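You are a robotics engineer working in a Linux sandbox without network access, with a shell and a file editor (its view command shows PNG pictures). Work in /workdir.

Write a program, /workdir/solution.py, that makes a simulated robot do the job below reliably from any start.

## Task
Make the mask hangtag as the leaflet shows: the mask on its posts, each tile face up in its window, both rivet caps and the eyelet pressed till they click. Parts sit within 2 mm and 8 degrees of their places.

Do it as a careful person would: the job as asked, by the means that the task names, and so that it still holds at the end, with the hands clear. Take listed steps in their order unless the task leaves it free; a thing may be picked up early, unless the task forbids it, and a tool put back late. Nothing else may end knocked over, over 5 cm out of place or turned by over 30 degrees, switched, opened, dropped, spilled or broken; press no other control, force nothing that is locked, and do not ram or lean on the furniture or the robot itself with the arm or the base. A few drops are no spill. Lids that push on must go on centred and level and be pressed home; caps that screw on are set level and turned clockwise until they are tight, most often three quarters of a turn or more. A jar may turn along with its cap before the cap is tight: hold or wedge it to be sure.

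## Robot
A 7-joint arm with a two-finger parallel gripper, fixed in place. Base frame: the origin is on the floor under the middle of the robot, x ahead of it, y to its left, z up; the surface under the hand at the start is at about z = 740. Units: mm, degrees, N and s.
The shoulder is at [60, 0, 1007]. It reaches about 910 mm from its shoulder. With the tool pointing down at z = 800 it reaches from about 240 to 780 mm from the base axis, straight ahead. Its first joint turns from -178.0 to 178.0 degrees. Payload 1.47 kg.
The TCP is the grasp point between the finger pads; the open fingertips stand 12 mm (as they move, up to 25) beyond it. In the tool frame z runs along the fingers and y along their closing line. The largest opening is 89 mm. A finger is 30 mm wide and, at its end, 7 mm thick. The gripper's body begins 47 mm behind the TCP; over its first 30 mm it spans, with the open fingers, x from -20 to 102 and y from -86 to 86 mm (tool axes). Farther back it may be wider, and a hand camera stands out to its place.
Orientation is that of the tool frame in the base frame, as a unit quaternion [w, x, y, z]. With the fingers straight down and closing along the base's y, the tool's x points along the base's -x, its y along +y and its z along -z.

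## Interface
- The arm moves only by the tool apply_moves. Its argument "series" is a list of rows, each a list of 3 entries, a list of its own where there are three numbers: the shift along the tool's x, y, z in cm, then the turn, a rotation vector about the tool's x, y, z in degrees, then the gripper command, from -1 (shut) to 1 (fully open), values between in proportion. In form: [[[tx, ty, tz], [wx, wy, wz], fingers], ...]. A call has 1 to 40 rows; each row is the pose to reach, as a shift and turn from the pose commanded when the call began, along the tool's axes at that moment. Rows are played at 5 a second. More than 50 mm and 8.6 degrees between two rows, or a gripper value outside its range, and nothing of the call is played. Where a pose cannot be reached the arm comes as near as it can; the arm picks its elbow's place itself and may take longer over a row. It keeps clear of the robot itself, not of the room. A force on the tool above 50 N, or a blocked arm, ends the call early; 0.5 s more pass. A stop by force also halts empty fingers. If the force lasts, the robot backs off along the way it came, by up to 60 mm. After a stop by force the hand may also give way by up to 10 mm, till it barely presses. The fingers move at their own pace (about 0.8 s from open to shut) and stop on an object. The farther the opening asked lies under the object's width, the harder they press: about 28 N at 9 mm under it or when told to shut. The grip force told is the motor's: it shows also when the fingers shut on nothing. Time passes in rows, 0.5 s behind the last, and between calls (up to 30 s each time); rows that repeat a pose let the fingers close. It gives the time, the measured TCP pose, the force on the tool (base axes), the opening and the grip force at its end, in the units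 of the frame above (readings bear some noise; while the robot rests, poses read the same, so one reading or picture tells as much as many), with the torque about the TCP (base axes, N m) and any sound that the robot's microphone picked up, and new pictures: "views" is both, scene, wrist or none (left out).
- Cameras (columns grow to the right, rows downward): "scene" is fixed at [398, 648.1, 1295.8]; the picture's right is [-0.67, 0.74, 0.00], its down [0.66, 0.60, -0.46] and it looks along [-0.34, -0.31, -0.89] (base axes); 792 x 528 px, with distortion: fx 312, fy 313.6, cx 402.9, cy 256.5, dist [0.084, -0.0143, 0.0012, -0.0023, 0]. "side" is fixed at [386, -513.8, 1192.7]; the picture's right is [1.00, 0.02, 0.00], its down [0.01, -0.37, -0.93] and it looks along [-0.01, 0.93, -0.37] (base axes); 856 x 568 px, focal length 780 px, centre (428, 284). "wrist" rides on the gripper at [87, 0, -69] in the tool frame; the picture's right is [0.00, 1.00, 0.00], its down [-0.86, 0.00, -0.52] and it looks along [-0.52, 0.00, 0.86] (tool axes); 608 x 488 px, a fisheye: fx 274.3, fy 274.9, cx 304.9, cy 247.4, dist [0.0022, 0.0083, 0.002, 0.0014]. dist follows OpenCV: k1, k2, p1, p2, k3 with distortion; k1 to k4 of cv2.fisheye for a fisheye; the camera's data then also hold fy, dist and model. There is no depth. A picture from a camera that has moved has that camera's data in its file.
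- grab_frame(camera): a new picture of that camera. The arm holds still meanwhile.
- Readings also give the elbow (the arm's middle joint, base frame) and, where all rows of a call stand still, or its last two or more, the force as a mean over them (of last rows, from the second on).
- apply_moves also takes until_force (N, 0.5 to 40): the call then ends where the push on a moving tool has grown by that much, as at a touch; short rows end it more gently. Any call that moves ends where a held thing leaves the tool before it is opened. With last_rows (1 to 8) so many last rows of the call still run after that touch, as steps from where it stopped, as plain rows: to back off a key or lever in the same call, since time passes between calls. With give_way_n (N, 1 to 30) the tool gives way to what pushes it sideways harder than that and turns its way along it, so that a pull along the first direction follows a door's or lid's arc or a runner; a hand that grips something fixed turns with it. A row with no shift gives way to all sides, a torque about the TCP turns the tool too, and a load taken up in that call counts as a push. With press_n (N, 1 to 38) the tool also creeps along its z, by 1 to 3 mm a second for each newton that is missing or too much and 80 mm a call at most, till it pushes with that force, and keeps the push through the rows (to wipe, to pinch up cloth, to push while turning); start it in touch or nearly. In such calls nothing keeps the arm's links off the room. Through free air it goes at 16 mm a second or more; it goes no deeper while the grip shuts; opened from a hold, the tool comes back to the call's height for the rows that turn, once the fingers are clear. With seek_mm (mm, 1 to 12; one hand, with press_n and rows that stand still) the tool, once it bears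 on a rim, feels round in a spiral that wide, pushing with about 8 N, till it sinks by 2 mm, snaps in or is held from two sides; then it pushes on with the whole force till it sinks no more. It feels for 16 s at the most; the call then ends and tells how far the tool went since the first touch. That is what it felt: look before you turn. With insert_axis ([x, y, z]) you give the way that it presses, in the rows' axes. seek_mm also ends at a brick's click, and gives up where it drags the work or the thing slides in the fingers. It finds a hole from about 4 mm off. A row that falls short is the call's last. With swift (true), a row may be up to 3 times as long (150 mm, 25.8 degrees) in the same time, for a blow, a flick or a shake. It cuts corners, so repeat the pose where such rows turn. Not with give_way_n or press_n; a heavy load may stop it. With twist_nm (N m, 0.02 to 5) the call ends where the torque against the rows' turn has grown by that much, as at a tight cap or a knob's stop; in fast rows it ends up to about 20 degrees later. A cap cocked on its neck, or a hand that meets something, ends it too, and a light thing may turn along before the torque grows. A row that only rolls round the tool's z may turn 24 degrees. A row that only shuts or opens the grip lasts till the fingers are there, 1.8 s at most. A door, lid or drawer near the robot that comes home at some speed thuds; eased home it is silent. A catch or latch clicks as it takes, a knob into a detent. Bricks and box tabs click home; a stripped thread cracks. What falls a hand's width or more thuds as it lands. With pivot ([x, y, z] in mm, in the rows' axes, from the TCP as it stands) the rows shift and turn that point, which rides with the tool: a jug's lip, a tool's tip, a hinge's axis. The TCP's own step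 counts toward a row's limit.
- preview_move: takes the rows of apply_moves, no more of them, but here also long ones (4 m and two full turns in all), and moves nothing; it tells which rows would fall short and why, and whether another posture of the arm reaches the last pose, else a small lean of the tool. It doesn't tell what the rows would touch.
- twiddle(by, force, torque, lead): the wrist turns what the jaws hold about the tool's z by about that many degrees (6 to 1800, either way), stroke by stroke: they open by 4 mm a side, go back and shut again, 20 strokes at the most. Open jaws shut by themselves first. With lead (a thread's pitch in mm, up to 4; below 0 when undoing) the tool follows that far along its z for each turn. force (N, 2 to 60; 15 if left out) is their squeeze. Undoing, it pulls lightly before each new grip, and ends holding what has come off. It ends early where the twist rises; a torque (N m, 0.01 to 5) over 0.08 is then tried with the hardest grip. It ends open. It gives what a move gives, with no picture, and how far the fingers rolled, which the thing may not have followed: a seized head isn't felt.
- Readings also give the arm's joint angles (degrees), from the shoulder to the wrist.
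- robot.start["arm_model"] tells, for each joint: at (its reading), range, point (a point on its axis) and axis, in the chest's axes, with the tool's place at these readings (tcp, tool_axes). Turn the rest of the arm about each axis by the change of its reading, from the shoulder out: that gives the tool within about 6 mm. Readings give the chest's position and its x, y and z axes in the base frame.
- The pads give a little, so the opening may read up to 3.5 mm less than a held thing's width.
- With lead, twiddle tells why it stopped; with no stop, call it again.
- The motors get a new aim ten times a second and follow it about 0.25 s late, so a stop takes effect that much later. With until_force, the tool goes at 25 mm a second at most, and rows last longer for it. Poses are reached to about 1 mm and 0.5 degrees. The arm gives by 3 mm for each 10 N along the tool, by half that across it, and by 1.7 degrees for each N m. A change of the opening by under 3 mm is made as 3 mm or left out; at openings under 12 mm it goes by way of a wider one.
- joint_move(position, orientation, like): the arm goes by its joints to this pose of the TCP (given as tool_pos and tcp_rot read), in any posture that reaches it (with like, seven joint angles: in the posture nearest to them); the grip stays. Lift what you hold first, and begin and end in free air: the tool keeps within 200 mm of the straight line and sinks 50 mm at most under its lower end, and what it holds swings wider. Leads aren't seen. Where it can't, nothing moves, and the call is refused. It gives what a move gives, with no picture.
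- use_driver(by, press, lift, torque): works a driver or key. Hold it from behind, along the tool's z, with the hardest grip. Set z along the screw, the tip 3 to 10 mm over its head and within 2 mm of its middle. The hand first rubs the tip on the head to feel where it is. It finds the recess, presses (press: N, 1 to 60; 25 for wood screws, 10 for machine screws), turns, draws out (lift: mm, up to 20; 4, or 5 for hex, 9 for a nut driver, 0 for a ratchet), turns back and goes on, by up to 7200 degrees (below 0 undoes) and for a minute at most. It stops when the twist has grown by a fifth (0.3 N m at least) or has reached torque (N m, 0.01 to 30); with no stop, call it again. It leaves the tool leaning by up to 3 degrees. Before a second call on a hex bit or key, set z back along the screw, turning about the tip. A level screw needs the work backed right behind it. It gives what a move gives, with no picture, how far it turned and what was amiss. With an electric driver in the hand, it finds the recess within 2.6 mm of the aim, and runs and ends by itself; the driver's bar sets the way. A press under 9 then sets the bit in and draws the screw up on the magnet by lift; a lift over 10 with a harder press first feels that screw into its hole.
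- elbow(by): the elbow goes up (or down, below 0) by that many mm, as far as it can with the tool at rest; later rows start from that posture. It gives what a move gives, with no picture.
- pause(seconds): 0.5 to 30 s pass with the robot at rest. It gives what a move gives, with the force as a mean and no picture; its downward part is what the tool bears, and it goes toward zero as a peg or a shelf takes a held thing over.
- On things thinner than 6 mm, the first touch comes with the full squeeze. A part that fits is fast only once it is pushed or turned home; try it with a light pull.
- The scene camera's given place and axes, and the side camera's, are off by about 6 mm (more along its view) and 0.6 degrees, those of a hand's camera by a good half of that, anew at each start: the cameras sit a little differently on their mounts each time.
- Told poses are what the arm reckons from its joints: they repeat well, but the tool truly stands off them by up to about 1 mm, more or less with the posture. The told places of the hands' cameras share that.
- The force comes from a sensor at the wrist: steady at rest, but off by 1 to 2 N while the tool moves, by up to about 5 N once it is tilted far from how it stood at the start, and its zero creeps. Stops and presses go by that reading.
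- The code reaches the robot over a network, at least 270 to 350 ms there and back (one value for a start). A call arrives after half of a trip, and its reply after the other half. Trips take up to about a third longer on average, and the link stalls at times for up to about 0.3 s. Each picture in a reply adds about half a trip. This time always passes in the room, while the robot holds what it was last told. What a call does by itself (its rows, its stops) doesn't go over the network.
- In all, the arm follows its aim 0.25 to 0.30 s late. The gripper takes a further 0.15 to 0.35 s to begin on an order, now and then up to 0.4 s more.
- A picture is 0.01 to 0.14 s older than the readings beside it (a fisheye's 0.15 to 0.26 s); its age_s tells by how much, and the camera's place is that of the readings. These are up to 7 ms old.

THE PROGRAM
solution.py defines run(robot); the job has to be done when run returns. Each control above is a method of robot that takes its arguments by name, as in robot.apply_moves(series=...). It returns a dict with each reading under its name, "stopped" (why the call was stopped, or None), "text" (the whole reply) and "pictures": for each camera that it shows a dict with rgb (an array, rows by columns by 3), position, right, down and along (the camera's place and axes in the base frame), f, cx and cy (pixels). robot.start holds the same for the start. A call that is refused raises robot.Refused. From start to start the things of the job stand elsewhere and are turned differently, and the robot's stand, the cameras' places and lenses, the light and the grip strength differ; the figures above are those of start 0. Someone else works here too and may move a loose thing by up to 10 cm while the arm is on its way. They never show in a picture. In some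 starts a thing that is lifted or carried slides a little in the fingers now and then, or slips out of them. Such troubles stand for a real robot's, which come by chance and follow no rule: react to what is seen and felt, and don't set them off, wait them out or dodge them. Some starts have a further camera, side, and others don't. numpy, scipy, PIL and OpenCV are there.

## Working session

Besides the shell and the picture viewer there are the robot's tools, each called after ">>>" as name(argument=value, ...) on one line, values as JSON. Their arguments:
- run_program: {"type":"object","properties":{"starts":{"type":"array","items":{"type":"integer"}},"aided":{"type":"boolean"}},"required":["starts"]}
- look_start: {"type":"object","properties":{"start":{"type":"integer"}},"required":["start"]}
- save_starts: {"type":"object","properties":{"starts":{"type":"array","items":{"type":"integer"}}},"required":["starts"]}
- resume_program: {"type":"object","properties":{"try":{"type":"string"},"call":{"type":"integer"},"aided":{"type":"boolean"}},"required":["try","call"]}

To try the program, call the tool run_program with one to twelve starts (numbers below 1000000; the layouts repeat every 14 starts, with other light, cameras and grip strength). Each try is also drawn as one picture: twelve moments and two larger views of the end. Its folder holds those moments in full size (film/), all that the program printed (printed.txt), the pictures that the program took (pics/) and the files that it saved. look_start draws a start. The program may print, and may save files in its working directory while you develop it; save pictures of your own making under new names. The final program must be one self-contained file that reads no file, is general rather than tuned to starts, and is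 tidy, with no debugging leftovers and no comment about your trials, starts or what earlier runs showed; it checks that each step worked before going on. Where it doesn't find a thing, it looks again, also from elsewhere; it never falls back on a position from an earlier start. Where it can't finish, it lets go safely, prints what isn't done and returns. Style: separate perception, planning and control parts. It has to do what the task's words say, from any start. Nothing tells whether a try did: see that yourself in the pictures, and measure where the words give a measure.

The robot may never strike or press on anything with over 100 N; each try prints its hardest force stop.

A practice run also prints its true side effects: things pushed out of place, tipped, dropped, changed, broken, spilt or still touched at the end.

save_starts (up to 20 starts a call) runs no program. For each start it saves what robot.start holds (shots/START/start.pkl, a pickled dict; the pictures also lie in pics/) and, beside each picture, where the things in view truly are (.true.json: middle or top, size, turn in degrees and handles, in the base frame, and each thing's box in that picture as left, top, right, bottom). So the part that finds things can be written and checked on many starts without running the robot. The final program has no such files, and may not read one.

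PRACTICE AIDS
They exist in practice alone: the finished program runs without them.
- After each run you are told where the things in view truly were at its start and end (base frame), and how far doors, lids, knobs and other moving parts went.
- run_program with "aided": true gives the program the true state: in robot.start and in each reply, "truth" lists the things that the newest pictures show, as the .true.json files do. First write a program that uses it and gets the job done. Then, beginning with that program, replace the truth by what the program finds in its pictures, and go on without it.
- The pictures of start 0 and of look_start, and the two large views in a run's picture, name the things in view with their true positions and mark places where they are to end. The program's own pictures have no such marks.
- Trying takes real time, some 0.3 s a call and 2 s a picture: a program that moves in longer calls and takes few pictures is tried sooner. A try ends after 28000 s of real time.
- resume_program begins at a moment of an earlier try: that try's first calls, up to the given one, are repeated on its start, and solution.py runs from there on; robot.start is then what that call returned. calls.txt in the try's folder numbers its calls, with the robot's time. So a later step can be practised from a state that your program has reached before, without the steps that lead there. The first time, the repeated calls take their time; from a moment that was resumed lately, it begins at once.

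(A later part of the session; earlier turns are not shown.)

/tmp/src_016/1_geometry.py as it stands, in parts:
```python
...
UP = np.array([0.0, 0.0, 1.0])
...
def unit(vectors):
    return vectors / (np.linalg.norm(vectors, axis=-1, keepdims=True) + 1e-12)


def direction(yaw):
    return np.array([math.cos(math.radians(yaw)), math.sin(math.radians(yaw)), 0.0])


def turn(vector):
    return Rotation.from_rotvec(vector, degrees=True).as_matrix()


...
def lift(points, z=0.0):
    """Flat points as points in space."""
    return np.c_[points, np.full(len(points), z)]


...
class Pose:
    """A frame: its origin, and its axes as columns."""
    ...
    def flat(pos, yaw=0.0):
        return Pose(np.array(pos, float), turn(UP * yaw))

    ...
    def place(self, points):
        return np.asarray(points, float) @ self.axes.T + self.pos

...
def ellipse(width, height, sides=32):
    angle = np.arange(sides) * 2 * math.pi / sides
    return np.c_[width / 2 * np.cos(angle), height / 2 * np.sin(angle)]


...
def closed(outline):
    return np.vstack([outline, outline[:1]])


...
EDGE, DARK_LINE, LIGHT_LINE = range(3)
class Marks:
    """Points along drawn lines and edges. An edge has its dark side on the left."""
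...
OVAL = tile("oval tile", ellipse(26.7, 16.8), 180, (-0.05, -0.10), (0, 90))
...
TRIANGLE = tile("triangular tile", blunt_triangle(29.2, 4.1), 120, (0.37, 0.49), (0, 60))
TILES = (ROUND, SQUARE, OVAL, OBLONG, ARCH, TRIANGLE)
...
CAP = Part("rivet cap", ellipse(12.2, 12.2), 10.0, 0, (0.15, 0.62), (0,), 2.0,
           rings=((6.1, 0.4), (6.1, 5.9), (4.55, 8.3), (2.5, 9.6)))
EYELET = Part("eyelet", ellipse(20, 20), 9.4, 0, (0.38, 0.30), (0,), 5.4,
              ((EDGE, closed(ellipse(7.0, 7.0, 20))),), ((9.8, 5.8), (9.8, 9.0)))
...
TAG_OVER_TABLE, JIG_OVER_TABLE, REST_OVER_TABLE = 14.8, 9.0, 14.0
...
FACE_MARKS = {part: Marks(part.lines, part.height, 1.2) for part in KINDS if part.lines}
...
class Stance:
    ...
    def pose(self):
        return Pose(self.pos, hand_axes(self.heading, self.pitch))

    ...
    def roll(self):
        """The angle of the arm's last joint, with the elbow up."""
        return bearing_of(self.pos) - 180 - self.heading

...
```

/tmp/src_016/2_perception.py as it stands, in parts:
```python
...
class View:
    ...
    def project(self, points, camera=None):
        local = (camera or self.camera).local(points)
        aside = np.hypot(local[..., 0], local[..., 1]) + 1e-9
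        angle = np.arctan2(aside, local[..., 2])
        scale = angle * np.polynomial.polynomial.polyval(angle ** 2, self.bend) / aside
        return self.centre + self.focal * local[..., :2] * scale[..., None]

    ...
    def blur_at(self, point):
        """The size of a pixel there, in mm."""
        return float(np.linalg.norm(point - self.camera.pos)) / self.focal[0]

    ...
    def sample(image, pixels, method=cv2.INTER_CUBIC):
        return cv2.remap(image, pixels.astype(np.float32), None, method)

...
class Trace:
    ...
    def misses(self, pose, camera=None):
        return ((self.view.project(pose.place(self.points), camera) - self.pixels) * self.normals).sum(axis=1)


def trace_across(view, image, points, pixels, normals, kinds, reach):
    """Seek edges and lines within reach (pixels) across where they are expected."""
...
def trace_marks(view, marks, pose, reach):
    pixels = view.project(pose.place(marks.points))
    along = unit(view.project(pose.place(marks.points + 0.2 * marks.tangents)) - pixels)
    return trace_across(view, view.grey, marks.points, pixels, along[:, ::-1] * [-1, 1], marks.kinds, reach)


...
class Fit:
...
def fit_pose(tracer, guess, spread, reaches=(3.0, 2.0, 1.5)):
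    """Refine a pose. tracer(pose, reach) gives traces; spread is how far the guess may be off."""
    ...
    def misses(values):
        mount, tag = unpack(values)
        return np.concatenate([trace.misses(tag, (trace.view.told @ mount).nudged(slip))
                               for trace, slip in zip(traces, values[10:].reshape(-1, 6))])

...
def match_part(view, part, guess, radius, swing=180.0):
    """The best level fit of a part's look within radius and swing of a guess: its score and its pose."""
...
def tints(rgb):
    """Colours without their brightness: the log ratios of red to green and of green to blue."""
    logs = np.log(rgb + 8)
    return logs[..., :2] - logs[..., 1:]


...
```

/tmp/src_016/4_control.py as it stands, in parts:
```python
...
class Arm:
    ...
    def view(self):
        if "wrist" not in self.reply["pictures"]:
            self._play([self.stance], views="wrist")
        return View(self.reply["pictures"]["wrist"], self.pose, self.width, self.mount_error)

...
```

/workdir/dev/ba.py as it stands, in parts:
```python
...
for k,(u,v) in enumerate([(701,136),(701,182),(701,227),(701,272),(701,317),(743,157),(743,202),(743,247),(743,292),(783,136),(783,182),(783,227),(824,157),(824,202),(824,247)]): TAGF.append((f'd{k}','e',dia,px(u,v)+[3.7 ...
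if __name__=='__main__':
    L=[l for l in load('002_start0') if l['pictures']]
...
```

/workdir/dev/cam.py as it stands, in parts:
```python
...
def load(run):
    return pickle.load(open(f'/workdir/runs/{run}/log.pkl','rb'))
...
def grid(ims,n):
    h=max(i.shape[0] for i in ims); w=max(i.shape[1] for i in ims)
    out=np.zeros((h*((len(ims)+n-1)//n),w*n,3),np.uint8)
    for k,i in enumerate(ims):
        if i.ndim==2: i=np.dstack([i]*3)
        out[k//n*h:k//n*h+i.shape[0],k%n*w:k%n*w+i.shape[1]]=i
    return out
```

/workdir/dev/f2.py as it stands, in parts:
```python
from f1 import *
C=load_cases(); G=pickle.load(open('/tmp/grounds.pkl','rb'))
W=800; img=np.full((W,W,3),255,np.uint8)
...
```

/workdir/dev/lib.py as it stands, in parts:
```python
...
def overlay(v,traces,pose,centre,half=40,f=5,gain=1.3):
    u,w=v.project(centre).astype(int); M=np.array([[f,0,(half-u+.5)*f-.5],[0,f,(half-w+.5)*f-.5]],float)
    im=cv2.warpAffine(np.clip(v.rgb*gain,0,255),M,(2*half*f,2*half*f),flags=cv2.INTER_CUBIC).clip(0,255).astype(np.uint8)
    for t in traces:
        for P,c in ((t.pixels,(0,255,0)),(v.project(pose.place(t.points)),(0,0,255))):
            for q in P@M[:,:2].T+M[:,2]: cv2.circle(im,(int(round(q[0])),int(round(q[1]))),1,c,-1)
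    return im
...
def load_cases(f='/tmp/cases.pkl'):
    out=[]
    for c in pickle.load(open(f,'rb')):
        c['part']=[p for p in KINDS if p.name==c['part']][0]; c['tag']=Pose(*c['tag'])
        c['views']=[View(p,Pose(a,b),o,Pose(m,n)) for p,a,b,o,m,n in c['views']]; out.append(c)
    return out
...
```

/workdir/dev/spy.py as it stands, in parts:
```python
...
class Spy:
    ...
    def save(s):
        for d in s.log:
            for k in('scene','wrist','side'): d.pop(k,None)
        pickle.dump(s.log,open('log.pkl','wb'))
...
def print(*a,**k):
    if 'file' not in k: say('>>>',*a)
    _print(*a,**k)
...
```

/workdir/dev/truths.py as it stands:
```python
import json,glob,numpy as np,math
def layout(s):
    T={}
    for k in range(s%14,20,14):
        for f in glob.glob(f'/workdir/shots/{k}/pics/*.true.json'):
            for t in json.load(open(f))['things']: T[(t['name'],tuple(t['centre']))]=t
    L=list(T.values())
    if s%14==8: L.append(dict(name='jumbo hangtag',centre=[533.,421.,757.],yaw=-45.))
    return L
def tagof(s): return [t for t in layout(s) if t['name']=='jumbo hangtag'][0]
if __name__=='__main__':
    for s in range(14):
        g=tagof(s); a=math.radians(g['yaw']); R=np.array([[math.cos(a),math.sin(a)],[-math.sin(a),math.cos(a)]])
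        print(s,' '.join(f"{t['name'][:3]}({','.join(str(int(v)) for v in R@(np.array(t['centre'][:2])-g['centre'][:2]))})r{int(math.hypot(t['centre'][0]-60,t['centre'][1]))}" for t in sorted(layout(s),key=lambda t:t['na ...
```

View /workdir/v/a1.png

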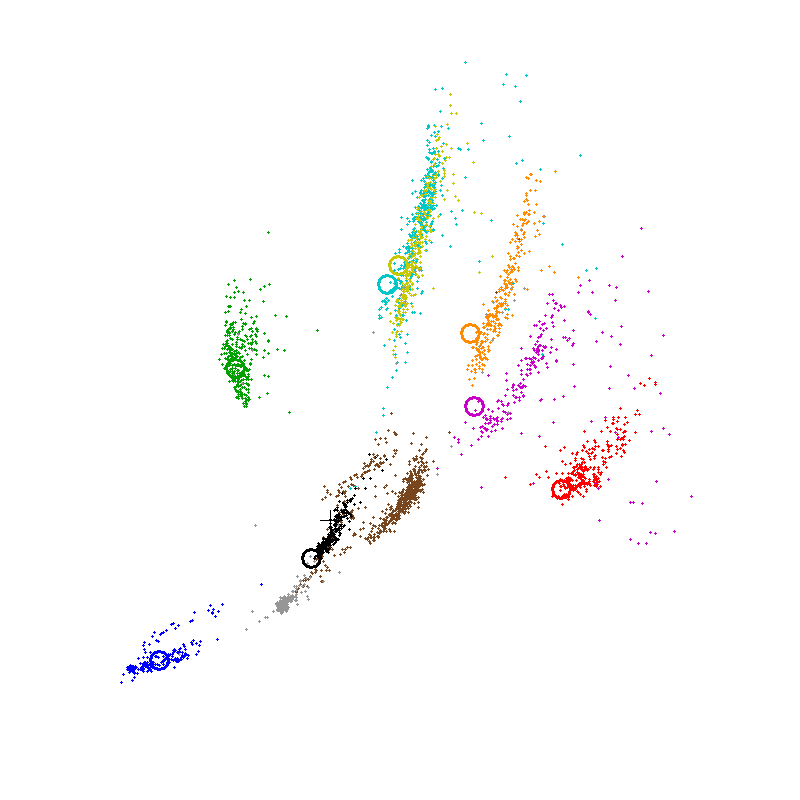

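```bash
cd /workdir/dev && cat > f1.py <<'E'
from lib import *
from scipy.spatial import cKDTree
EYE_RINGS=EYELET.rings+((4.6,0.0),)
def body(part):
    rings=EYE_RINGS if part is EYELET else part.rings
    if rings: return np.vstack([lift(ellipse(2*r,2*r,32),z) for r,z in rings])
    return part.hull
BACK_MARKS={CAP:Marks([(EDGE,closed(ellipse(6.2,6.2,16))[::-1])],0.0,1.2),EYELET:Marks([(EDGE,closed(ellipse(7,7,16))[::-1])],0.0,1.2)}
def hue(view):
    return tints(cv2.GaussianBlur(view.rgb,(0,0),0.7))
def likeness(tint,part,tol):
    own=np.array(part.tint,np.float32); depth=np.clip(tint@own/(own@own),1.0,1.6)
    return np.exp(-((tint-depth[...,None]*own)**2).sum(-1)/(2*tol**2))

def locate(views,part,near,table,ground):
    ticks=np.arange(-18,18.1,1.0)
    pts=np.stack(np.meshgrid(near[0]+ticks,near[1]+ticks,table+np.arange(3,36.0),indexing='ij'),-1).reshape(len(ticks),-1,3)
    score=1
    for v in views:
        like=likeness(hue(v)-ground,part,0.06 if part is OVAL else 0.11)
        s=0.5*part.radius/v.blur_at(near)
        if part is OVAL: like=like*np.clip(v.grey/cv2.GaussianBlur(v.grey,(0,0),3*s)*8-7.5,0,1)
        like=cv2.GaussianBlur(like,(0,0),s)-0.6*cv2.GaussianBlur(like,(0,0),2.5*s)
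        score=score*np.maximum(v.sample(like,v.project(pts),cv2.INTER_LINEAR),0)
    return pts.reshape(-1,3)[score.argmax()],score.max()**(1/len(views))

def stand_out(view,part,centre):
    mid=view.project(centre); mm=1/view.blur_at(centre)
    rgb=cv2.GaussianBlur(view.rgb,(0,0),0.6)
    if part is OVAL: rgb=cv2.morphologyEx(rgb,cv2.MORPH_CLOSE,np.ones((5,5),np.uint8))
    feat=np.dstack([tints(rgb),0.12*np.log(rgb.sum(-1)+20)]).astype(np.float32)
    def at(radii): return view.sample(feat,(mid+np.vstack([ellipse(2*r*mm,2*r*mm,n) for r,n in radii]))[None],cv2.INTER_LINEAR)[0]
    R=np.linalg.norm(body(part)-UP*part.height/2,axis=1).max()
    own=at([(r,16) for r in (1,2,3,4,4.7)]); other=at([(R*1.15+k,64) for k in (2,5)])
    rows,cols=np.nonzero(cv2.circle(np.zeros(view.grey.shape,np.uint8),tuple(int(x) for x in mid),int((R*1.15+6)*mm),1,-1))
    a=cKDTree(own).query(feat[rows,cols],[8])[0][:,0]; b=cKDTree(other).query(feat[rows,cols],[8])[0][:,0]
    im=np.zeros(view.grey.shape,np.float32); im[rows,cols]=b/(a+b+1e-6)
    return im

def attitudes(part,step,most=180):
    out=[]
    for tilt in np.arange(0,most+1,step):
        for way in np.linspace(0,360,max(1,round(360*math.sin(math.radians(tilt))/step)),endpoint=False):
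            out+= [turn(direction(way)*tilt)@turn(UP*y) for y in np.arange(0,part.period or 1,step)]
    return np.array(out)

def outline_guesses(views,masks,part,centre):
    A=attitudes(part,15); B=body(part)-UP*part.height/2
    score=np.zeros(len(A))
    for v,m in zip(views,masks):
        corner=v.project(centre).astype(int)-50
        patch=cv2.getRectSubPix(m,(101,101),tuple(float(x) for x in corner+50))-0.5
        px=((v.project(centre+B@A.transpose(0,2,1))-corner)*16).astype(np.int32)
        for k in range(len(A)):
            score[k]+=(patch*cv2.fillConvexPoly(np.zeros_like(patch),cv2.convexHull(px[k]),1.0,shift=4)).sum()
    chosen=[]
    for a in A[np.argsort(-score)]:
        if all(a[:,2]@b[:,2]<0.93 for b in chosen): chosen.append(a)
        if len(chosen)==8: break
    return [Pose(centre-a[:,2]*part.height/2,a) for a in chosen]

def trace_outline(view,image,part,pose,reach):
    pts=body(part); rim=pts[cv2.convexHull(view.project(pose.place(pts)).astype(np.float32),returnPoints=False)[:,0]]
    P,T=[],[]
    for a,b in zip(rim,np.roll(rim,-1,0)):
        n=1 if part.rings else max(1,round(np.linalg.norm(b-a)/1.5))
        P+=[a+(b-a)*(k+.5)/n for k in range(n)]; T+=[unit(b-a)]*n
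    P,T=np.array(P),np.array(T); px=view.project(pose.place(P))
    N=unit(view.project(pose.place(P+.2*T))-px)[:,::-1]*[1,-1]
    return trace_across(view,image,P,px,N,np.full(len(P),EDGE),reach)

def trace_all(views,masks,part,pose,reach):
    out=[]
    for v,m in zip(views,masks):
        if m is not None: out.append(trace_outline(v,-20*m,part,pose,reach))
        facing=unit(v.camera.pos-pose.pos)@pose.axes[:,2]
        marks=(FACE_MARKS if facing>0 else BACK_MARKS).get(part)
        if marks and abs(facing)>0.45: out.append(trace_marks(v,marks,pose,min(reach,2.0)))
    return out

def fit_fallen(views,masks,part,guess):
    return fit_pose(lambda pose,reach:trace_all(views,masks,part,pose,reach),guess,(3,3,3,15,15,15),(5,3,2,1.5,1.5))
def merit(f): return f.count*(1-0.3/max(f.share,.01))

if __name__=='__main__':
    C=load_cases(); G=pickle.load(open('/tmp/grounds.pkl','rb')); rng=np.random.default_rng(0); ims=[]; out=[]
    for k,c in enumerate(C):
        t=np.array(c['truth']['centre'],float); table=c['tag'].pos[2]-TAG_OVER_TABLE; part=c['part']; V=c['views']
        p,s=locate(V,part,t+np.r_[rng.uniform(-8,8,2),0],table,G[c['run']])
        if len(sys.argv)>1 and str(k) not in sys.argv[1:]: continue
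        t0=time.time(); M=[stand_out(v,part,p) for v in V]
        F=sorted((fit_fallen(V,M,part,g) for g in outline_guesses(V,M,part,p)),key=merit,reverse=True); f=F[0]
        cen=f.pose.place(UP*part.height/2); other=[g for g in F if g.pose.axes[:,2]@f.pose.axes[:,2]<.9]
        bad=abs(f.pose.tilt-c['truth']['tilt'])>8 or np.linalg.norm(cen-t)>2
        print('BAD' if bad else '   ',k,part.name[:5],'loc %.1f %.2f'%(np.linalg.norm(p-t),s),'err %.1f tilt %d/%d n %d sh %.2f merit %d next %d %.1fs'%(np.linalg.norm(cen-t),f.pose.tilt,c['truth']['tilt'],f.count,f.share,merit(f),merit(other[0]) if other else 0,time.time()-t0))
        if bad or len(sys.argv)>1:
            for v,m in zip(V,M):
                im=overlay(v,trace_all([v],[m],part,f.pose,1.5),f.pose,t,half=32,f=4); cv2.putText(im,'%d'%k,(2,12),0,.45,(255,0,0),1); ims.append(im)
    if ims: save('a1.png',grid(ims[:30],6))
E
time python3 f1.py
```

```text
    0 rivet loc 1.0 0.61 err 0.6 tilt 91/90 n 101 sh 0.79 merit 62 next 41 0.5s
BAD 1 rivet loc 0.7 0.51 err 0.3 tilt 171/180 n 87 sh 0.56 merit 40 next 19 0.6s
BAD 2 round loc 3.5 0.63 err 1.1 tilt 171/0 n 95 sh 0.68 merit 53 next 13 0.7s
    3 round loc 3.4 0.61 err 1.0 tilt 172/180 n 104 sh 0.75 merit 62 next 12 0.4s
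BAD 4 oval  loc 5.4 0.22 err 8.1 tilt 145/0 n 58 sh 0.31 merit 2 next -5 0.8s
BAD 5 oval  loc 5.7 0.23 err 3.2 tilt 107/0 n 63 sh 0.34 merit 7 next 2 0.7s
    6 squar loc 0.8 0.48 err 1.3 tilt 1/0 n 262 sh 0.67 merit 145 next 74 0.5s
BAD 7 trian loc 3.6 0.53 err 3.5 tilt 1/0 n 224 sh 0.60 merit 111 next 50 0.5s
    8 arche loc 2.1 0.50 err 1.0 tilt 1/0 n 270 sh 0.74 merit 161 next 48 0.7s
BAD 9 arche loc 2.7 0.53 err 0.9 tilt 170/180 n 110 sh 0.56 merit 50 next 18 0.7s
    10 oblon loc 2.7 0.45 err 1.3 tilt 85/90 n 136 sh 0.52 merit 56 next 37 0.5s
    11 oblon loc 1.1 0.47 err 1.1 tilt 0/0 n 266 sh 0.67 merit 147 next 55 0.5s
    12 eyele loc 0.6 0.50 err 0.7 tilt 45/46 n 78 sh 0.54 merit 34 next -6 0.4s
    13 eyele loc 0.8 0.56 err 0.2 tilt 45/47 n 74 sh 0.45 merit 24 next 3 0.4s
    14 rivet loc 2.6 0.49 err 1.0 tilt 179/180 n 109 sh 0.73 merit 64 next 21 0.4s
BAD 15 rivet loc 1.0 0.60 err 1.9 tilt 27/90 n 66 sh 0.61 merit 33 next 33 0.3s
    16 round loc 2.9 0.61 err 0.5 tilt 0/0 n 284 sh 0.86 merit 185 next 68 0.4s
    17 round loc 2.1 0.62 err 0.8 tilt 0/0 n 283 sh 0.86 merit 184 next 61 0.7s
BAD 18 oval  loc 3.8 0.26 err 2.3 tilt 107/0 n 66 sh 0.35 merit 10 next 0 0.8s
    19 squar loc 2.5 0.43 err 0.6 tilt 0/0 n 306 sh 0.78 merit 189 next 70 0.8s
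    20 squar loc 2.2 0.43 err 0.8 tilt 0/0 n 298 sh 0.76 merit 181 next 75 0.8s
    21 arche loc 1.7 0.46 err 0.6 tilt 0/0 n 276 sh 0.76 merit 167 next 82 1.1s
    22 arche loc 1.7 0.45 err 0.9 tilt 0/0 n 286 sh 0.79 merit 177 next 82 1.1s
BAD 23 oblon loc 1.0 0.51 err 0.4 tilt 170/180 n 108 sh 0.55 merit 48 next 32 0.6s
BAD 24 oblon loc 0.9 0.51 err 0.7 tilt 84/180 n 141 sh 0.53 merit 61 next 54 0.5s
BAD 25 rivet loc 2.1 0.60 err 1.7 tilt 77/90 n 89 sh 0.79 merit 55 next 33 0.4s
BAD 26 rivet loc 2.2 0.55 err 2.1 tilt 148/151 n 93 sh 0.66 merit 50 next 46 0.4s
BAD 27 rivet loc 2.0 0.52 err 1.9 tilt 171/180 n 71 sh 0.46 merit 24 next 20 0.4s
    28 rivet loc 1.9 0.59 err 1.2 tilt 86/90 n 86 sh 0.68 merit 48 next 27 0.3s
    29 round loc 2.4 0.63 err 1.3 tilt 1/0 n 215 sh 0.65 merit 115 next 37 0.4s
BAD 30 round loc 3.8 0.63 err 1.8 tilt 163/0 n 81 sh 0.59 merit 39 next 34 0.4s
BAD 31 oval  loc 7.1 0.28 err 6.0 tilt 100/90 n 46 sh 0.25 merit -8 next -12 0.5s
BAD 32 oval  loc 7.2 0.27 err 2.3 tilt 93/90 n 59 sh 0.32 merit 3 next -15 0.5s
    33 squar loc 1.5 0.52 err 1.7 tilt 1/0 n 246 sh 0.63 merit 129 next 31 0.5s
BAD 34 squar loc 0.7 0.58 err 1.3 tilt 167/180 n 104 sh 0.53 merit 44 next -6 0.5s
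BAD 35 trian loc 1.8 0.51 err 2.3 tilt 2/0 n 273 sh 0.73 merit 160 next 50 0.5s
    36 trian loc 0.7 0.51 err 1.5 tilt 1/0 n 258 sh 0.69 merit 145 next 56 0.5s
BAD 37 arche loc 2.8 0.50 err 1.8 tilt 167/180 n 106 sh 0.54 merit 46 next 11 0.8s
    38 arche loc 1.4 0.48 err 1.6 tilt 0/0 n 214 sh 0.59 merit 105 next 39 0.9s
    39 oblon loc 1.4 0.48 err 1.1 tilt 1/0 n 238 sh 0.60 merit 119 next 30 0.6s
    40 eyele loc 1.0 0.51 err 1.9 tilt 3/0 n 106 sh 0.65 merit 57 next 11 0.5s
    41 eyele loc 1.7 0.52 err 1.8 tilt 43/46 n 85 sh 0.58 merit 41 next 8 0.5s
    42 rivet loc 1.1 0.61 err 1.1 tilt 86/90 n 96 sh 0.84 merit 61 next 45 0.6s
BAD 43 rivet loc 1.4 0.60 err 1.3 tilt 68/90 n 81 sh 0.72 merit 47 next 43 0.6s
    44 round loc 2.6 0.47 err 1.3 tilt 0/0 n 233 sh 0.71 merit 134 next 37 0.7s
    45 round loc 3.4 0.39 err 0.8 tilt 88/90 n 131 sh 0.65 merit 70 next 32 0.6s
BAD 46 oval  loc 4.4 0.28 err 4.1 tilt 142/180 n 65 sh 0.35 merit 9 next 1 0.7s
    47 squar loc 0.8 0.50 err 1.6 tilt 1/0 n 226 sh 0.58 merit 109 next 42 0.5s
    48 squar loc 1.9 0.49 err 1.9 tilt 1/0 n 231 sh 0.59 merit 114 next 26 0.6s
BAD 49 trian loc 2.2 0.54 err 2.6 tilt 0/0 n 247 sh 0.66 merit 134 next 39 0.5s
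BAD 50 trian loc 3.3 0.48 err 2.9 tilt 89/90 n 131 sh 0.51 merit 54 next 38 0.4s
BAD 51 arche loc 2.8 0.51 err 2.2 tilt 0/0 n 216 sh 0.60 merit 107 next 39 0.7s
BAD 52 oval  loc 23.0 0.19 err 22.5 tilt 111/87 n 35 sh 0.19 merit -19 next -27 0.5s
    53 squar loc 1.6 0.49 err 1.6 tilt 4/0 n 170 sh 0.44 merit 53 next 34 0.5s
BAD 54 trian loc 3.3 0.55 err 3.7 tilt 3/0 n 173 sh 0.46 merit 60 next 34 0.6s
    55 arche loc 1.8 0.42 err 2.0 tilt 2/0 n 165 sh 0.45 merit 56 next 33 0.8s
BAD 56 eyele loc 3.1 0.46 err 4.6 tilt 34/145 n 66 sh 0.46 merit 22 next 2 0.4s
BAD 57 rivet loc 1.0 0.61 err 0.8 tilt 46/0 n 61 sh 0.55 merit 28 next 20 0.3s
BAD 58 oval  loc 25.6 0.29 err 24.6 tilt 128/15 n 35 sh 0.19 merit -20 next -26 0.5s
    59 squar loc 1.1 0.51 err 1.0 tilt 0/0 n 184 sh 0.47 merit 67 next 16 0.4s
BAD 60 trian loc 2.2 0.54 err 2.1 tilt 5/0 n 170 sh 0.45 merit 57 next 32 0.5s
    61 arche loc 0.5 0.43 err 1.0 tilt 1/0 n 219 sh 0.60 merit 110 next 46 0.7s
    62 oblon loc 2.4 0.44 err 1.0 tilt 0/0 n 238 sh 0.60 merit 119 next 43 0.5s
    63 eyele loc 0.4 0.51 err 0.9 tilt 3/0 n 96 sh 0.59 merit 47 next 0 0.5s
BAD 64 rivet loc 1.2 0.60 err 1.5 tilt 30/90 n 55 sh 0.52 merit 23 next 17 0.3s
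BAD 65 oval  loc 4.6 0.13 err 1.8 tilt 107/90 n 48 sh 0.26 merit -7 next -7 0.5s
BAD 66 squar loc 2.3 0.51 err 0.9 tilt 79/91 n 111 sh 0.42 merit 32 next 19 0.4s
BAD 67 trian loc 3.1 0.56 err 3.6 tilt 25/25 n 196 sh 0.52 merit 83 next 32 0.5s
    68 eyele loc 1.7 0.49 err 1.1 tilt 8/5 n 78 sh 0.48 merit 29 next 16 0.4s
real	0m49.386s
user	0m47.623s
sys	0m2.030s
```

View /workdir/v/a1.png

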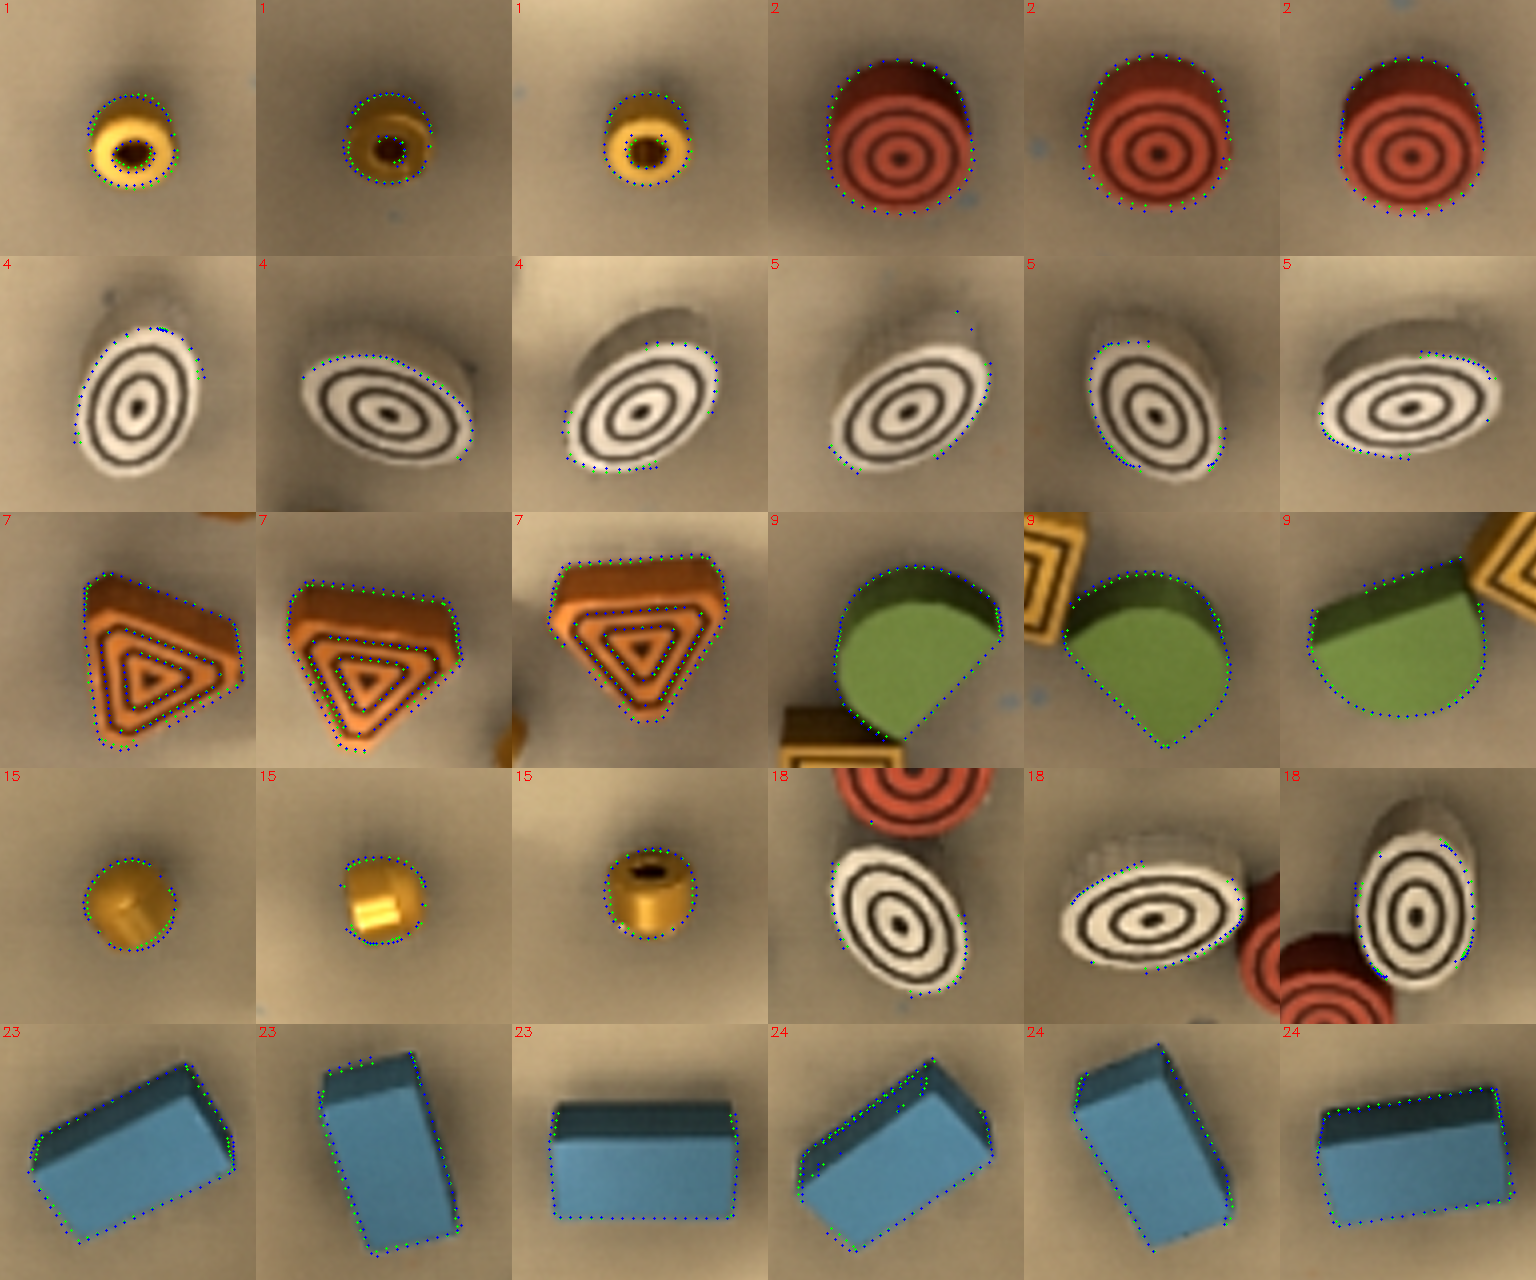

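```bash
cd /workdir/dev && python3 - <<'E'
s=open('f1.py').read()
s=s.replace("closed(ellipse(6.2,6.2,16))","closed(ellipse(5.4,5.4,16))")
s=s.replace('''def attitudes(''','''def pallor(view,part,centre):
    mid=view.project(centre); mm=1/view.blur_at(centre)
    R=np.linalg.norm(body(part)-UP*part.height/2,axis=1).max()
    def at(r): return np.median(view.sample(view.rgb,(mid+ellipse(2*r*mm,2*r*mm,48))[None],cv2.INTER_LINEAR)[0],axis=0)
    own,ground=at(4.2),unit(at(R+2))
    if part is OVAL: return -view.grey
    w=unit(own-(own@ground)*ground)
    return (view.rgb@(-1.5*w)).astype(np.float32)

def attitudes(''')
s=s.replace("def trace_all(views,masks,part,pose,reach):","def trace_all(views,masks,part,pose,reach,mk=True):").replace("trace_outline(v,-20*m,","trace_outline(v,m,").replace("if marks and abs(facing)>0.45","if mk and marks and abs(facing)>0.4")
s=s.replace("    return fit_pose(lambda pose,reach:trace_all(views,masks,part,pose,reach),guess,(3,3,3,15,15,15),(5,3,2,1.5,1.5))","    guess=fit_pose(lambda pose,reach:trace_all(views,masks,part,pose,reach,False),guess,(3,3,3,10,10,10),(5,3,2)).pose\n    return fit_pose(lambda pose,reach:trace_all(views,masks,part,pose,reach),guess,(3,3,3,15,15,15),(2,1.5,1.5))")
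s=s.replace("F=sorted((fit_fallen(V,M,part,g) for g in outline_guesses(V,M,part,p))","GS=outline_guesses(V,M,part,p); M=[pallor(v,part,p) for v in V]\n        F=sorted((fit_fallen(V,M,part,g) for g in GS)")
s=s.replace("np.linalg.norm(cen-t)>2\n","np.linalg.norm(cen-t)>(3.8 if part is TRIANGLE else 2.2)\n").replace("len(chosen)==8","len(chosen)==16")
s=s.replace("        if len(sys.argv)>1 and","        if part is OVAL and c['truth']['tilt']<45 or part in TILES and c['truth']['tilt']<3 and k%3: continue\n        if len(sys.argv)>1 and")
open('f1.py','w').write(s)
E
time python3 f1.py
```

```text
    0 rivet loc 1.0 0.61 err 0.7 tilt 90/90 n 108 sh 0.84 merit 69 next 44 0.6s
    1 rivet loc 0.7 0.51 err 0.2 tilt 179/180 n 108 sh 0.72 merit 62 next 24 0.8s
    3 round loc 3.4 0.61 err 1.0 tilt 178/180 n 119 sh 0.86 merit 77 next 14 0.8s
    6 squar loc 0.8 0.48 err 1.4 tilt 0/0 n 294 sh 0.75 merit 177 next 95 0.7s
BAD 9 arche loc 2.7 0.53 err 1.1 tilt 170/180 n 106 sh 0.54 merit 46 next 17 1.0s
    10 oblon loc 2.7 0.45 err 1.3 tilt 85/90 n 136 sh 0.52 merit 56 next 47 0.8s
    12 eyele loc 0.6 0.50 err 0.8 tilt 42/46 n 93 sh 0.65 merit 49 next 14 0.7s
    13 eyele loc 0.8 0.56 err 0.2 tilt 45/47 n 106 sh 0.64 merit 56 next 21 0.7s
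    14 rivet loc 2.6 0.49 err 1.0 tilt 178/180 n 118 sh 0.79 merit 73 next 21 0.7s
BAD 15 rivet loc 1.0 0.60 err 1.6 tilt 19/90 n 74 sh 0.70 merit 42 next 38 0.6s
    21 arche loc 1.7 0.46 err 0.7 tilt 0/0 n 267 sh 0.74 merit 158 next 79 0.9s
BAD 23 oblon loc 1.0 0.51 err 0.1 tilt 164/180 n 105 sh 0.53 merit 45 next 32 0.8s
BAD 24 oblon loc 0.9 0.51 err 0.6 tilt 168/180 n 114 sh 0.58 merit 54 next 40 0.8s
    25 rivet loc 2.1 0.60 err 1.4 tilt 87/90 n 104 sh 0.81 merit 65 next 43 0.6s
    26 rivet loc 2.2 0.55 err 2.2 tilt 149/151 n 118 sh 0.76 merit 71 next 48 0.6s
    27 rivet loc 2.0 0.52 err 1.9 tilt 177/180 n 79 sh 0.51 merit 32 next 21 0.7s
    28 rivet loc 1.9 0.59 err 1.2 tilt 87/90 n 93 sh 0.73 merit 54 next 26 0.9s
    30 round loc 3.8 0.63 err 1.7 tilt 0/0 n 304 sh 0.92 merit 205 next 86 0.7s
BAD 31 oval  loc 7.1 0.28 err 6.0 tilt 100/90 n 66 sh 0.36 merit 10 next -4 0.8s
BAD 32 oval  loc 7.2 0.27 err 4.2 tilt 96/90 n 72 sh 0.39 merit 16 next -9 0.9s
    33 squar loc 1.5 0.52 err 1.6 tilt 0/0 n 261 sh 0.67 merit 144 next 65 0.7s
BAD 34 squar loc 0.7 0.58 err 1.2 tilt 170/180 n 125 sh 0.63 merit 65 next 26 0.7s
    36 trian loc 0.7 0.51 err 1.4 tilt 1/0 n 289 sh 0.77 merit 176 next 78 0.7s
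BAD 37 arche loc 2.8 0.50 err 1.5 tilt 170/180 n 111 sh 0.56 merit 51 next 20 0.9s
    39 oblon loc 1.4 0.48 err 1.3 tilt 0/0 n 266 sh 0.67 merit 147 next 49 0.7s
    40 eyele loc 1.0 0.51 err 1.7 tilt 0/0 n 128 sh 0.79 merit 79 next 44 0.7s
    41 eyele loc 1.7 0.52 err 1.6 tilt 46/46 n 94 sh 0.64 merit 50 next 8 0.6s
    42 rivet loc 1.1 0.61 err 1.1 tilt 88/90 n 111 sh 0.87 merit 72 next 46 0.6s
    43 rivet loc 1.4 0.60 err 1.1 tilt 89/90 n 109 sh 0.85 merit 70 next 42 0.6s
    45 round loc 3.4 0.39 err 0.7 tilt 88/90 n 158 sh 0.78 merit 97 next 35 0.7s
BAD 46 oval  loc 4.4 0.28 err 3.9 tilt 139/180 n 69 sh 0.37 merit 13 next 9 0.8s
    48 squar loc 1.9 0.49 err 1.9 tilt 1/0 n 303 sh 0.78 merit 186 next 65 0.7s
    50 trian loc 3.3 0.48 err 2.4 tilt 88/90 n 180 sh 0.71 merit 103 next 67 0.7s
    51 arche loc 2.8 0.51 err 2.1 tilt 0/0 n 229 sh 0.63 merit 120 next 54 1.3s
BAD 52 oval  loc 23.0 0.19 err 21.8 tilt 108/87 n 44 sh 0.24 merit -11 next -15 0.9s
    54 trian loc 3.3 0.55 err 3.5 tilt 2/0 n 212 sh 0.57 merit 99 next 46 0.9s
    56 eyele loc 3.1 0.46 err 1.1 tilt 145/145 n 81 sh 0.60 merit 40 next 17 0.8s
    57 rivet loc 1.0 0.61 err 0.5 tilt 6/0 n 78 sh 0.74 merit 46 next 39 0.6s
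    60 trian loc 2.2 0.54 err 2.6 tilt 1/0 n 210 sh 0.56 merit 97 next 64 1.7s
    63 eyele loc 0.4 0.51 err 0.7 tilt 0/0 n 121 sh 0.75 merit 72 next 41 1.9s
BAD 64 rivet loc 1.2 0.60 err 1.4 tilt 34/90 n 72 sh 0.67 merit 39 next 34 1.6s
BAD 65 oval  loc 4.6 0.13 err 1.4 tilt 71/90 n 106 sh 0.42 merit 31 next 25 2.3s
    66 squar loc 2.3 0.51 err 0.2 tilt 92/91 n 137 sh 0.69 merit 77 next 69 1.7s
    67 trian loc 3.1 0.56 err 3.6 tilt 25/25 n 265 sh 0.71 merit 152 next 65 2.2s
    68 eyele loc 1.7 0.49 err 1.2 tilt 5/5 n 105 sh 0.65 merit 56 next 28 1.9s
real	0m52.985s
user	0m50.914s
sys	0m2.323s
```

```bash
cd /workdir/dev && cat > f3.py <<'E'
from f1 import *
C=load_cases()
for k,c in enumerate(C):
    part=c['part']; V=c['views']; t=np.array(c['truth']['centre'],float)
    if c['truth']['tilt']>1 or part not in TILES or k>50 or part is OVAL: continue
    g=match_part(V[1],part,Pose.flat(t-UP*5.5),6)[1]
    f=fit_pose(lambda pose,reach:[trace_marks(v,FACE_MARKS[part],pose,reach) for v in V],g,(3,3,3,.1,.1,5),(2,1.5,1.5))
    top=[];bot=[]
    for v in V:
        tr=trace_outline(v,pallor(v,part,t),part,f.pose,3); m=-tr.misses(f.pose)*v.blur_at(t)
        top+=list(m[tr.points[:,2]>10.9]); bot+=list(m[tr.points[:,2]<.1])
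    print(k,part.name[:6],'share %.2f z %.1f top %.2f bottom %.2f'%(f.share,f.pose.pos[2]-c['tag'].pos[2]+TAG_OVER_TABLE,np.median(top),np.median(bot)))
E
python3 f3.py; python3 f1.py 15 64 23 34 65 31 >/dev/null
```

```text
2 round  share 0.98 z -0.0 top -0.10 bottom -0.35
6 square share 0.85 z 0.2 top 0.13 bottom -0.36
7 triang share 0.81 z -0.2 top 0.10 bottom -0.32
8 arched share 1.00 z 0.0 top -0.05 bottom -0.37
11 oblong share 0.96 z -0.1 top -0.16 bottom -0.69
16 round  share 0.99 z 0.0 top -0.08 bottom -0.25
17 round  share 1.00 z -0.1 top -0.10 bottom -0.26
19 square share 1.00 z -0.2 top 0.20 bottom -0.25
20 square share 0.93 z -0.2 top 0.20 bottom -0.26
21 arched share 0.89 z -0.1 top -0.09 bottom -0.26
22 arched share 0.99 z 0.1 top -0.10 bottom -0.20
29 round  share 0.83 z -1.0 top -0.19 bottom -0.29
30 round  share 1.00 z -0.8 top -0.21 bottom -0.36
33 square share 0.88 z -0.6 top -0.08 bottom -0.38
35 triang share 0.94 z -1.1 top -0.05 bottom -0.21
36 triang share 0.93 z -1.0 top -0.11 bottom -0.27
38 arched share 0.85 z -1.2 top -0.00 bottom -0.40
39 oblong share 0.95 z -0.8 top -0.20 bottom -0.75
44 round  share 0.97 z -0.2 top -0.14 bottom -0.43
47 square share 0.97 z -0.0 top -0.10 bottom -0.42
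48 square share 0.96 z -0.1 top -0.02 bottom -0.43
49 triang share 1.00 z -0.2 top -0.10 bottom -0.26
```

View /workdir/v/a1.png

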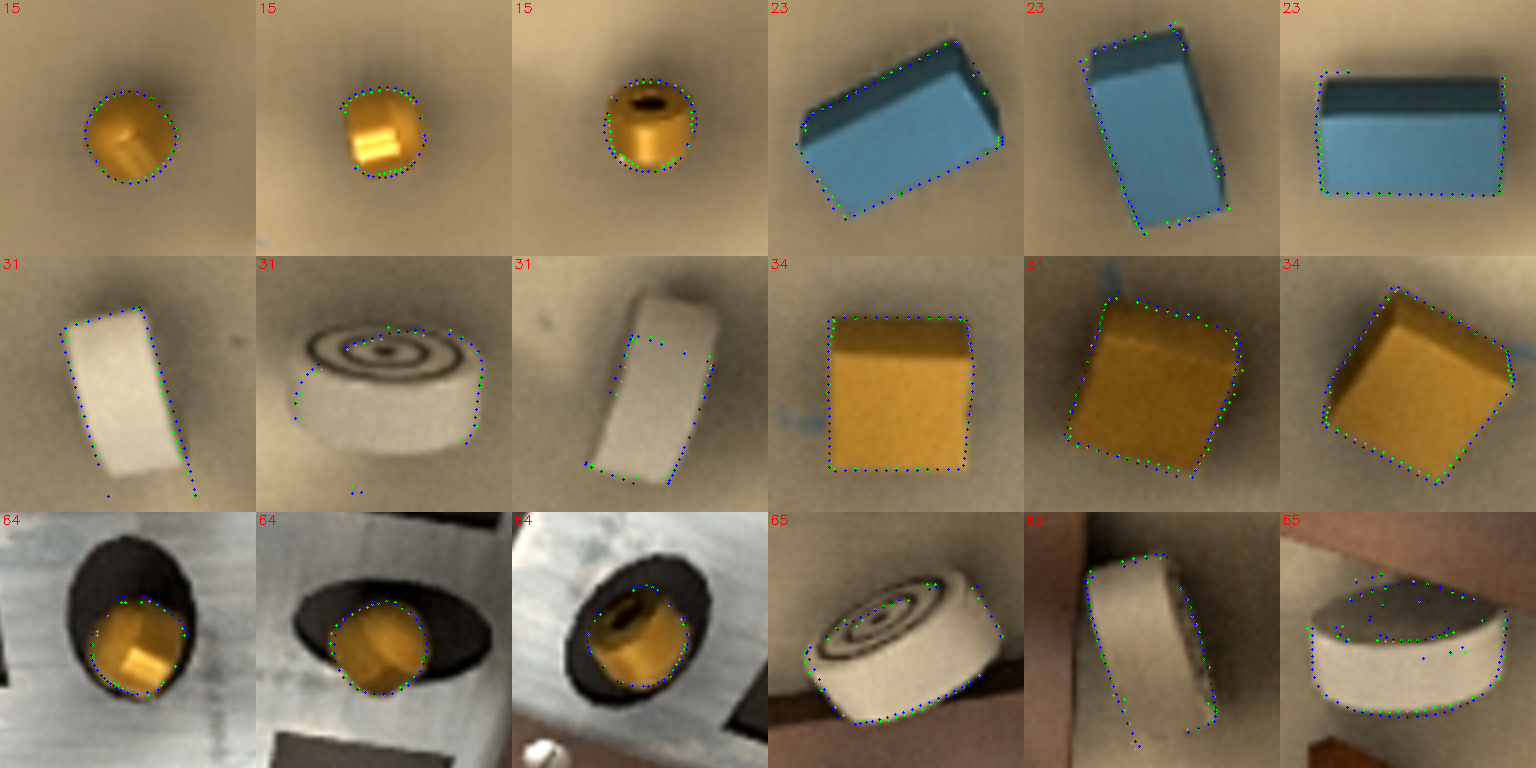

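```bash
cd /workdir/dev && python3 - <<'E'
s=open('f1.py').read()
s=s.replace("closed(ellipse(5.4,5.4,16))","closed(ellipse(5.6,5.6,28))")
s=s.replace("    return part.hull\n","    return np.vstack([lift(part.outline*(1-1.0/np.ptp(part.outline,axis=0))),lift(part.outline,part.height)])\n")
s=s.replace("len(chosen)==16","len(chosen)==40").replace("<0.93 for","<0.9 for").replace("abs(facing)>0.4","abs(facing)>0.3")
open('f1.py','w').write(s)
E
time python3 f1.py | awk '{print}' | cut -c1-100
```

```text
    0 rivet loc 1.0 0.61 err 0.8 tilt 88/90 n 110 sh 0.79 merit 68 next 44 2.4s
    1 rivet loc 0.7 0.51 err 0.2 tilt 178/180 n 121 sh 0.64 merit 64 next 52 2.6s
    3 round loc 3.4 0.61 err 1.4 tilt 177/180 n 111 sh 0.80 merit 69 next 23 2.7s
    6 squar loc 0.8 0.48 err 1.3 tilt 0/0 n 332 sh 0.86 merit 216 next 80 2.9s
    9 arche loc 2.7 0.53 err 1.5 tilt 175/180 n 147 sh 0.75 merit 88 next 32 3.3s
    10 oblon loc 2.7 0.45 err 1.0 tilt 88/90 n 133 sh 0.50 merit 53 next 49 2.1s
    12 eyele loc 0.6 0.50 err 0.7 tilt 41/46 n 101 sh 0.62 merit 51 next 9 2.9s
    13 eyele loc 0.8 0.56 err 0.2 tilt 45/47 n 106 sh 0.64 merit 56 next 21 3.0s
    14 rivet loc 2.6 0.49 err 1.0 tilt 178/180 n 149 sh 0.80 merit 93 next 63 2.7s
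    15 rivet loc 1.0 0.60 err 0.8 tilt 86/90 n 107 sh 0.75 merit 64 next 42 2.5s
    21 arche loc 1.7 0.46 err 0.7 tilt 0/0 n 309 sh 0.86 merit 200 next 99 3.4s
    23 oblon loc 1.0 0.51 err 0.7 tilt 172/180 n 114 sh 0.58 merit 54 next 34 3.0s
    24 oblon loc 0.9 0.51 err 0.5 tilt 172/180 n 123 sh 0.62 merit 63 next 59 3.0s
    25 rivet loc 2.1 0.60 err 1.4 tilt 87/90 n 104 sh 0.74 merit 62 next 43 1.8s
    26 rivet loc 2.2 0.55 err 2.2 tilt 148/151 n 130 sh 0.68 merit 72 next 42 2.2s
    27 rivet loc 2.0 0.52 err 1.9 tilt 175/180 n 91 sh 0.48 merit 34 next 30 1.7s
    28 rivet loc 1.9 0.59 err 1.2 tilt 86/90 n 102 sh 0.73 merit 60 next 37 1.7s
    30 round loc 3.8 0.63 err 1.7 tilt 0/0 n 321 sh 0.97 merit 222 next 74 2.1s
BAD 31 oval  loc 7.1 0.28 err 5.3 tilt 99/90 n 75 sh 0.41 merit 20 next 4 2.3s
BAD 32 oval  loc 7.2 0.27 err 9.4 tilt 135/90 n 53 sh 0.30 merit 0 next -2 1.9s
    33 squar loc 1.5 0.52 err 1.6 tilt 0/0 n 288 sh 0.75 merit 172 next 64 1.8s
    34 squar loc 0.7 0.58 err 1.5 tilt 175/180 n 134 sh 0.70 merit 76 next 53 1.7s
    36 trian loc 0.7 0.51 err 1.3 tilt 0/0 n 315 sh 0.85 merit 203 next 78 1.8s
    37 arche loc 2.8 0.50 err 1.8 tilt 175/180 n 122 sh 0.62 merit 63 next 38 2.1s
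    39 oblon loc 1.4 0.48 err 1.3 tilt 0/0 n 278 sh 0.70 merit 159 next 50 1.8s
    40 eyele loc 1.0 0.51 err 1.7 tilt 0/0 n 128 sh 0.79 merit 79 next 44 1.8s
    41 eyele loc 1.7 0.52 err 1.6 tilt 46/46 n 94 sh 0.64 merit 50 next 12 1.8s
    42 rivet loc 1.1 0.61 err 1.1 tilt 87/90 n 115 sh 0.82 merit 73 next 48 1.7s
    43 rivet loc 1.4 0.60 err 1.1 tilt 88/90 n 116 sh 0.83 merit 74 next 44 1.8s
    45 round loc 3.4 0.39 err 0.8 tilt 88/90 n 153 sh 0.76 merit 92 next 34 1.9s
    46 oval  loc 4.4 0.28 err 1.7 tilt 175/180 n 85 sh 0.47 merit 31 next 17 2.0s
    48 squar loc 1.9 0.49 err 2.1 tilt 0/0 n 344 sh 0.89 merit 228 next 65 1.8s
    50 trian loc 3.3 0.48 err 2.3 tilt 89/90 n 185 sh 0.74 merit 110 next 55 1.8s
    51 arche loc 2.8 0.51 err 2.0 tilt 0/0 n 258 sh 0.71 merit 149 next 58 2.2s
BAD 52 oval  loc 23.0 0.19 err 23.4 tilt 132/87 n 49 sh 0.27 merit -4 next -8 2.0s
    54 trian loc 3.3 0.55 err 3.6 tilt 2/0 n 204 sh 0.55 merit 92 next 46 1.9s
    56 eyele loc 3.1 0.46 err 1.1 tilt 145/145 n 91 sh 0.60 merit 45 next 17 1.9s
    57 rivet loc 1.0 0.61 err 0.4 tilt 4/0 n 84 sh 0.78 merit 51 next 38 1.7s
    60 trian loc 2.2 0.54 err 2.3 tilt 0/0 n 230 sh 0.62 merit 119 next 69 1.8s
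    63 eyele loc 0.4 0.51 err 0.7 tilt 0/0 n 119 sh 0.73 merit 70 next 41 1.7s
    64 rivet loc 1.2 0.60 err 0.3 tilt 85/90 n 101 sh 0.71 merit 58 next 44 1.6s
BAD 65 oval  loc 4.6 0.13 err 1.4 tilt 71/90 n 98 sh 0.40 merit 24 next 15 2.5s
    66 squar loc 2.3 0.51 err 0.5 tilt 91/91 n 205 sh 0.64 merit 109 next 78 1.8s
    67 trian loc 3.1 0.56 err 3.7 tilt 25/25 n 269 sh 0.73 merit 157 next 53 1.7s
    68 eyele loc 1.7 0.49 err 1.2 tilt 5/5 n 105 sh 0.65 merit 56 next 28 1.8s
real	1m48.698s
user	1m46.097s
sys	0m2.904s
```

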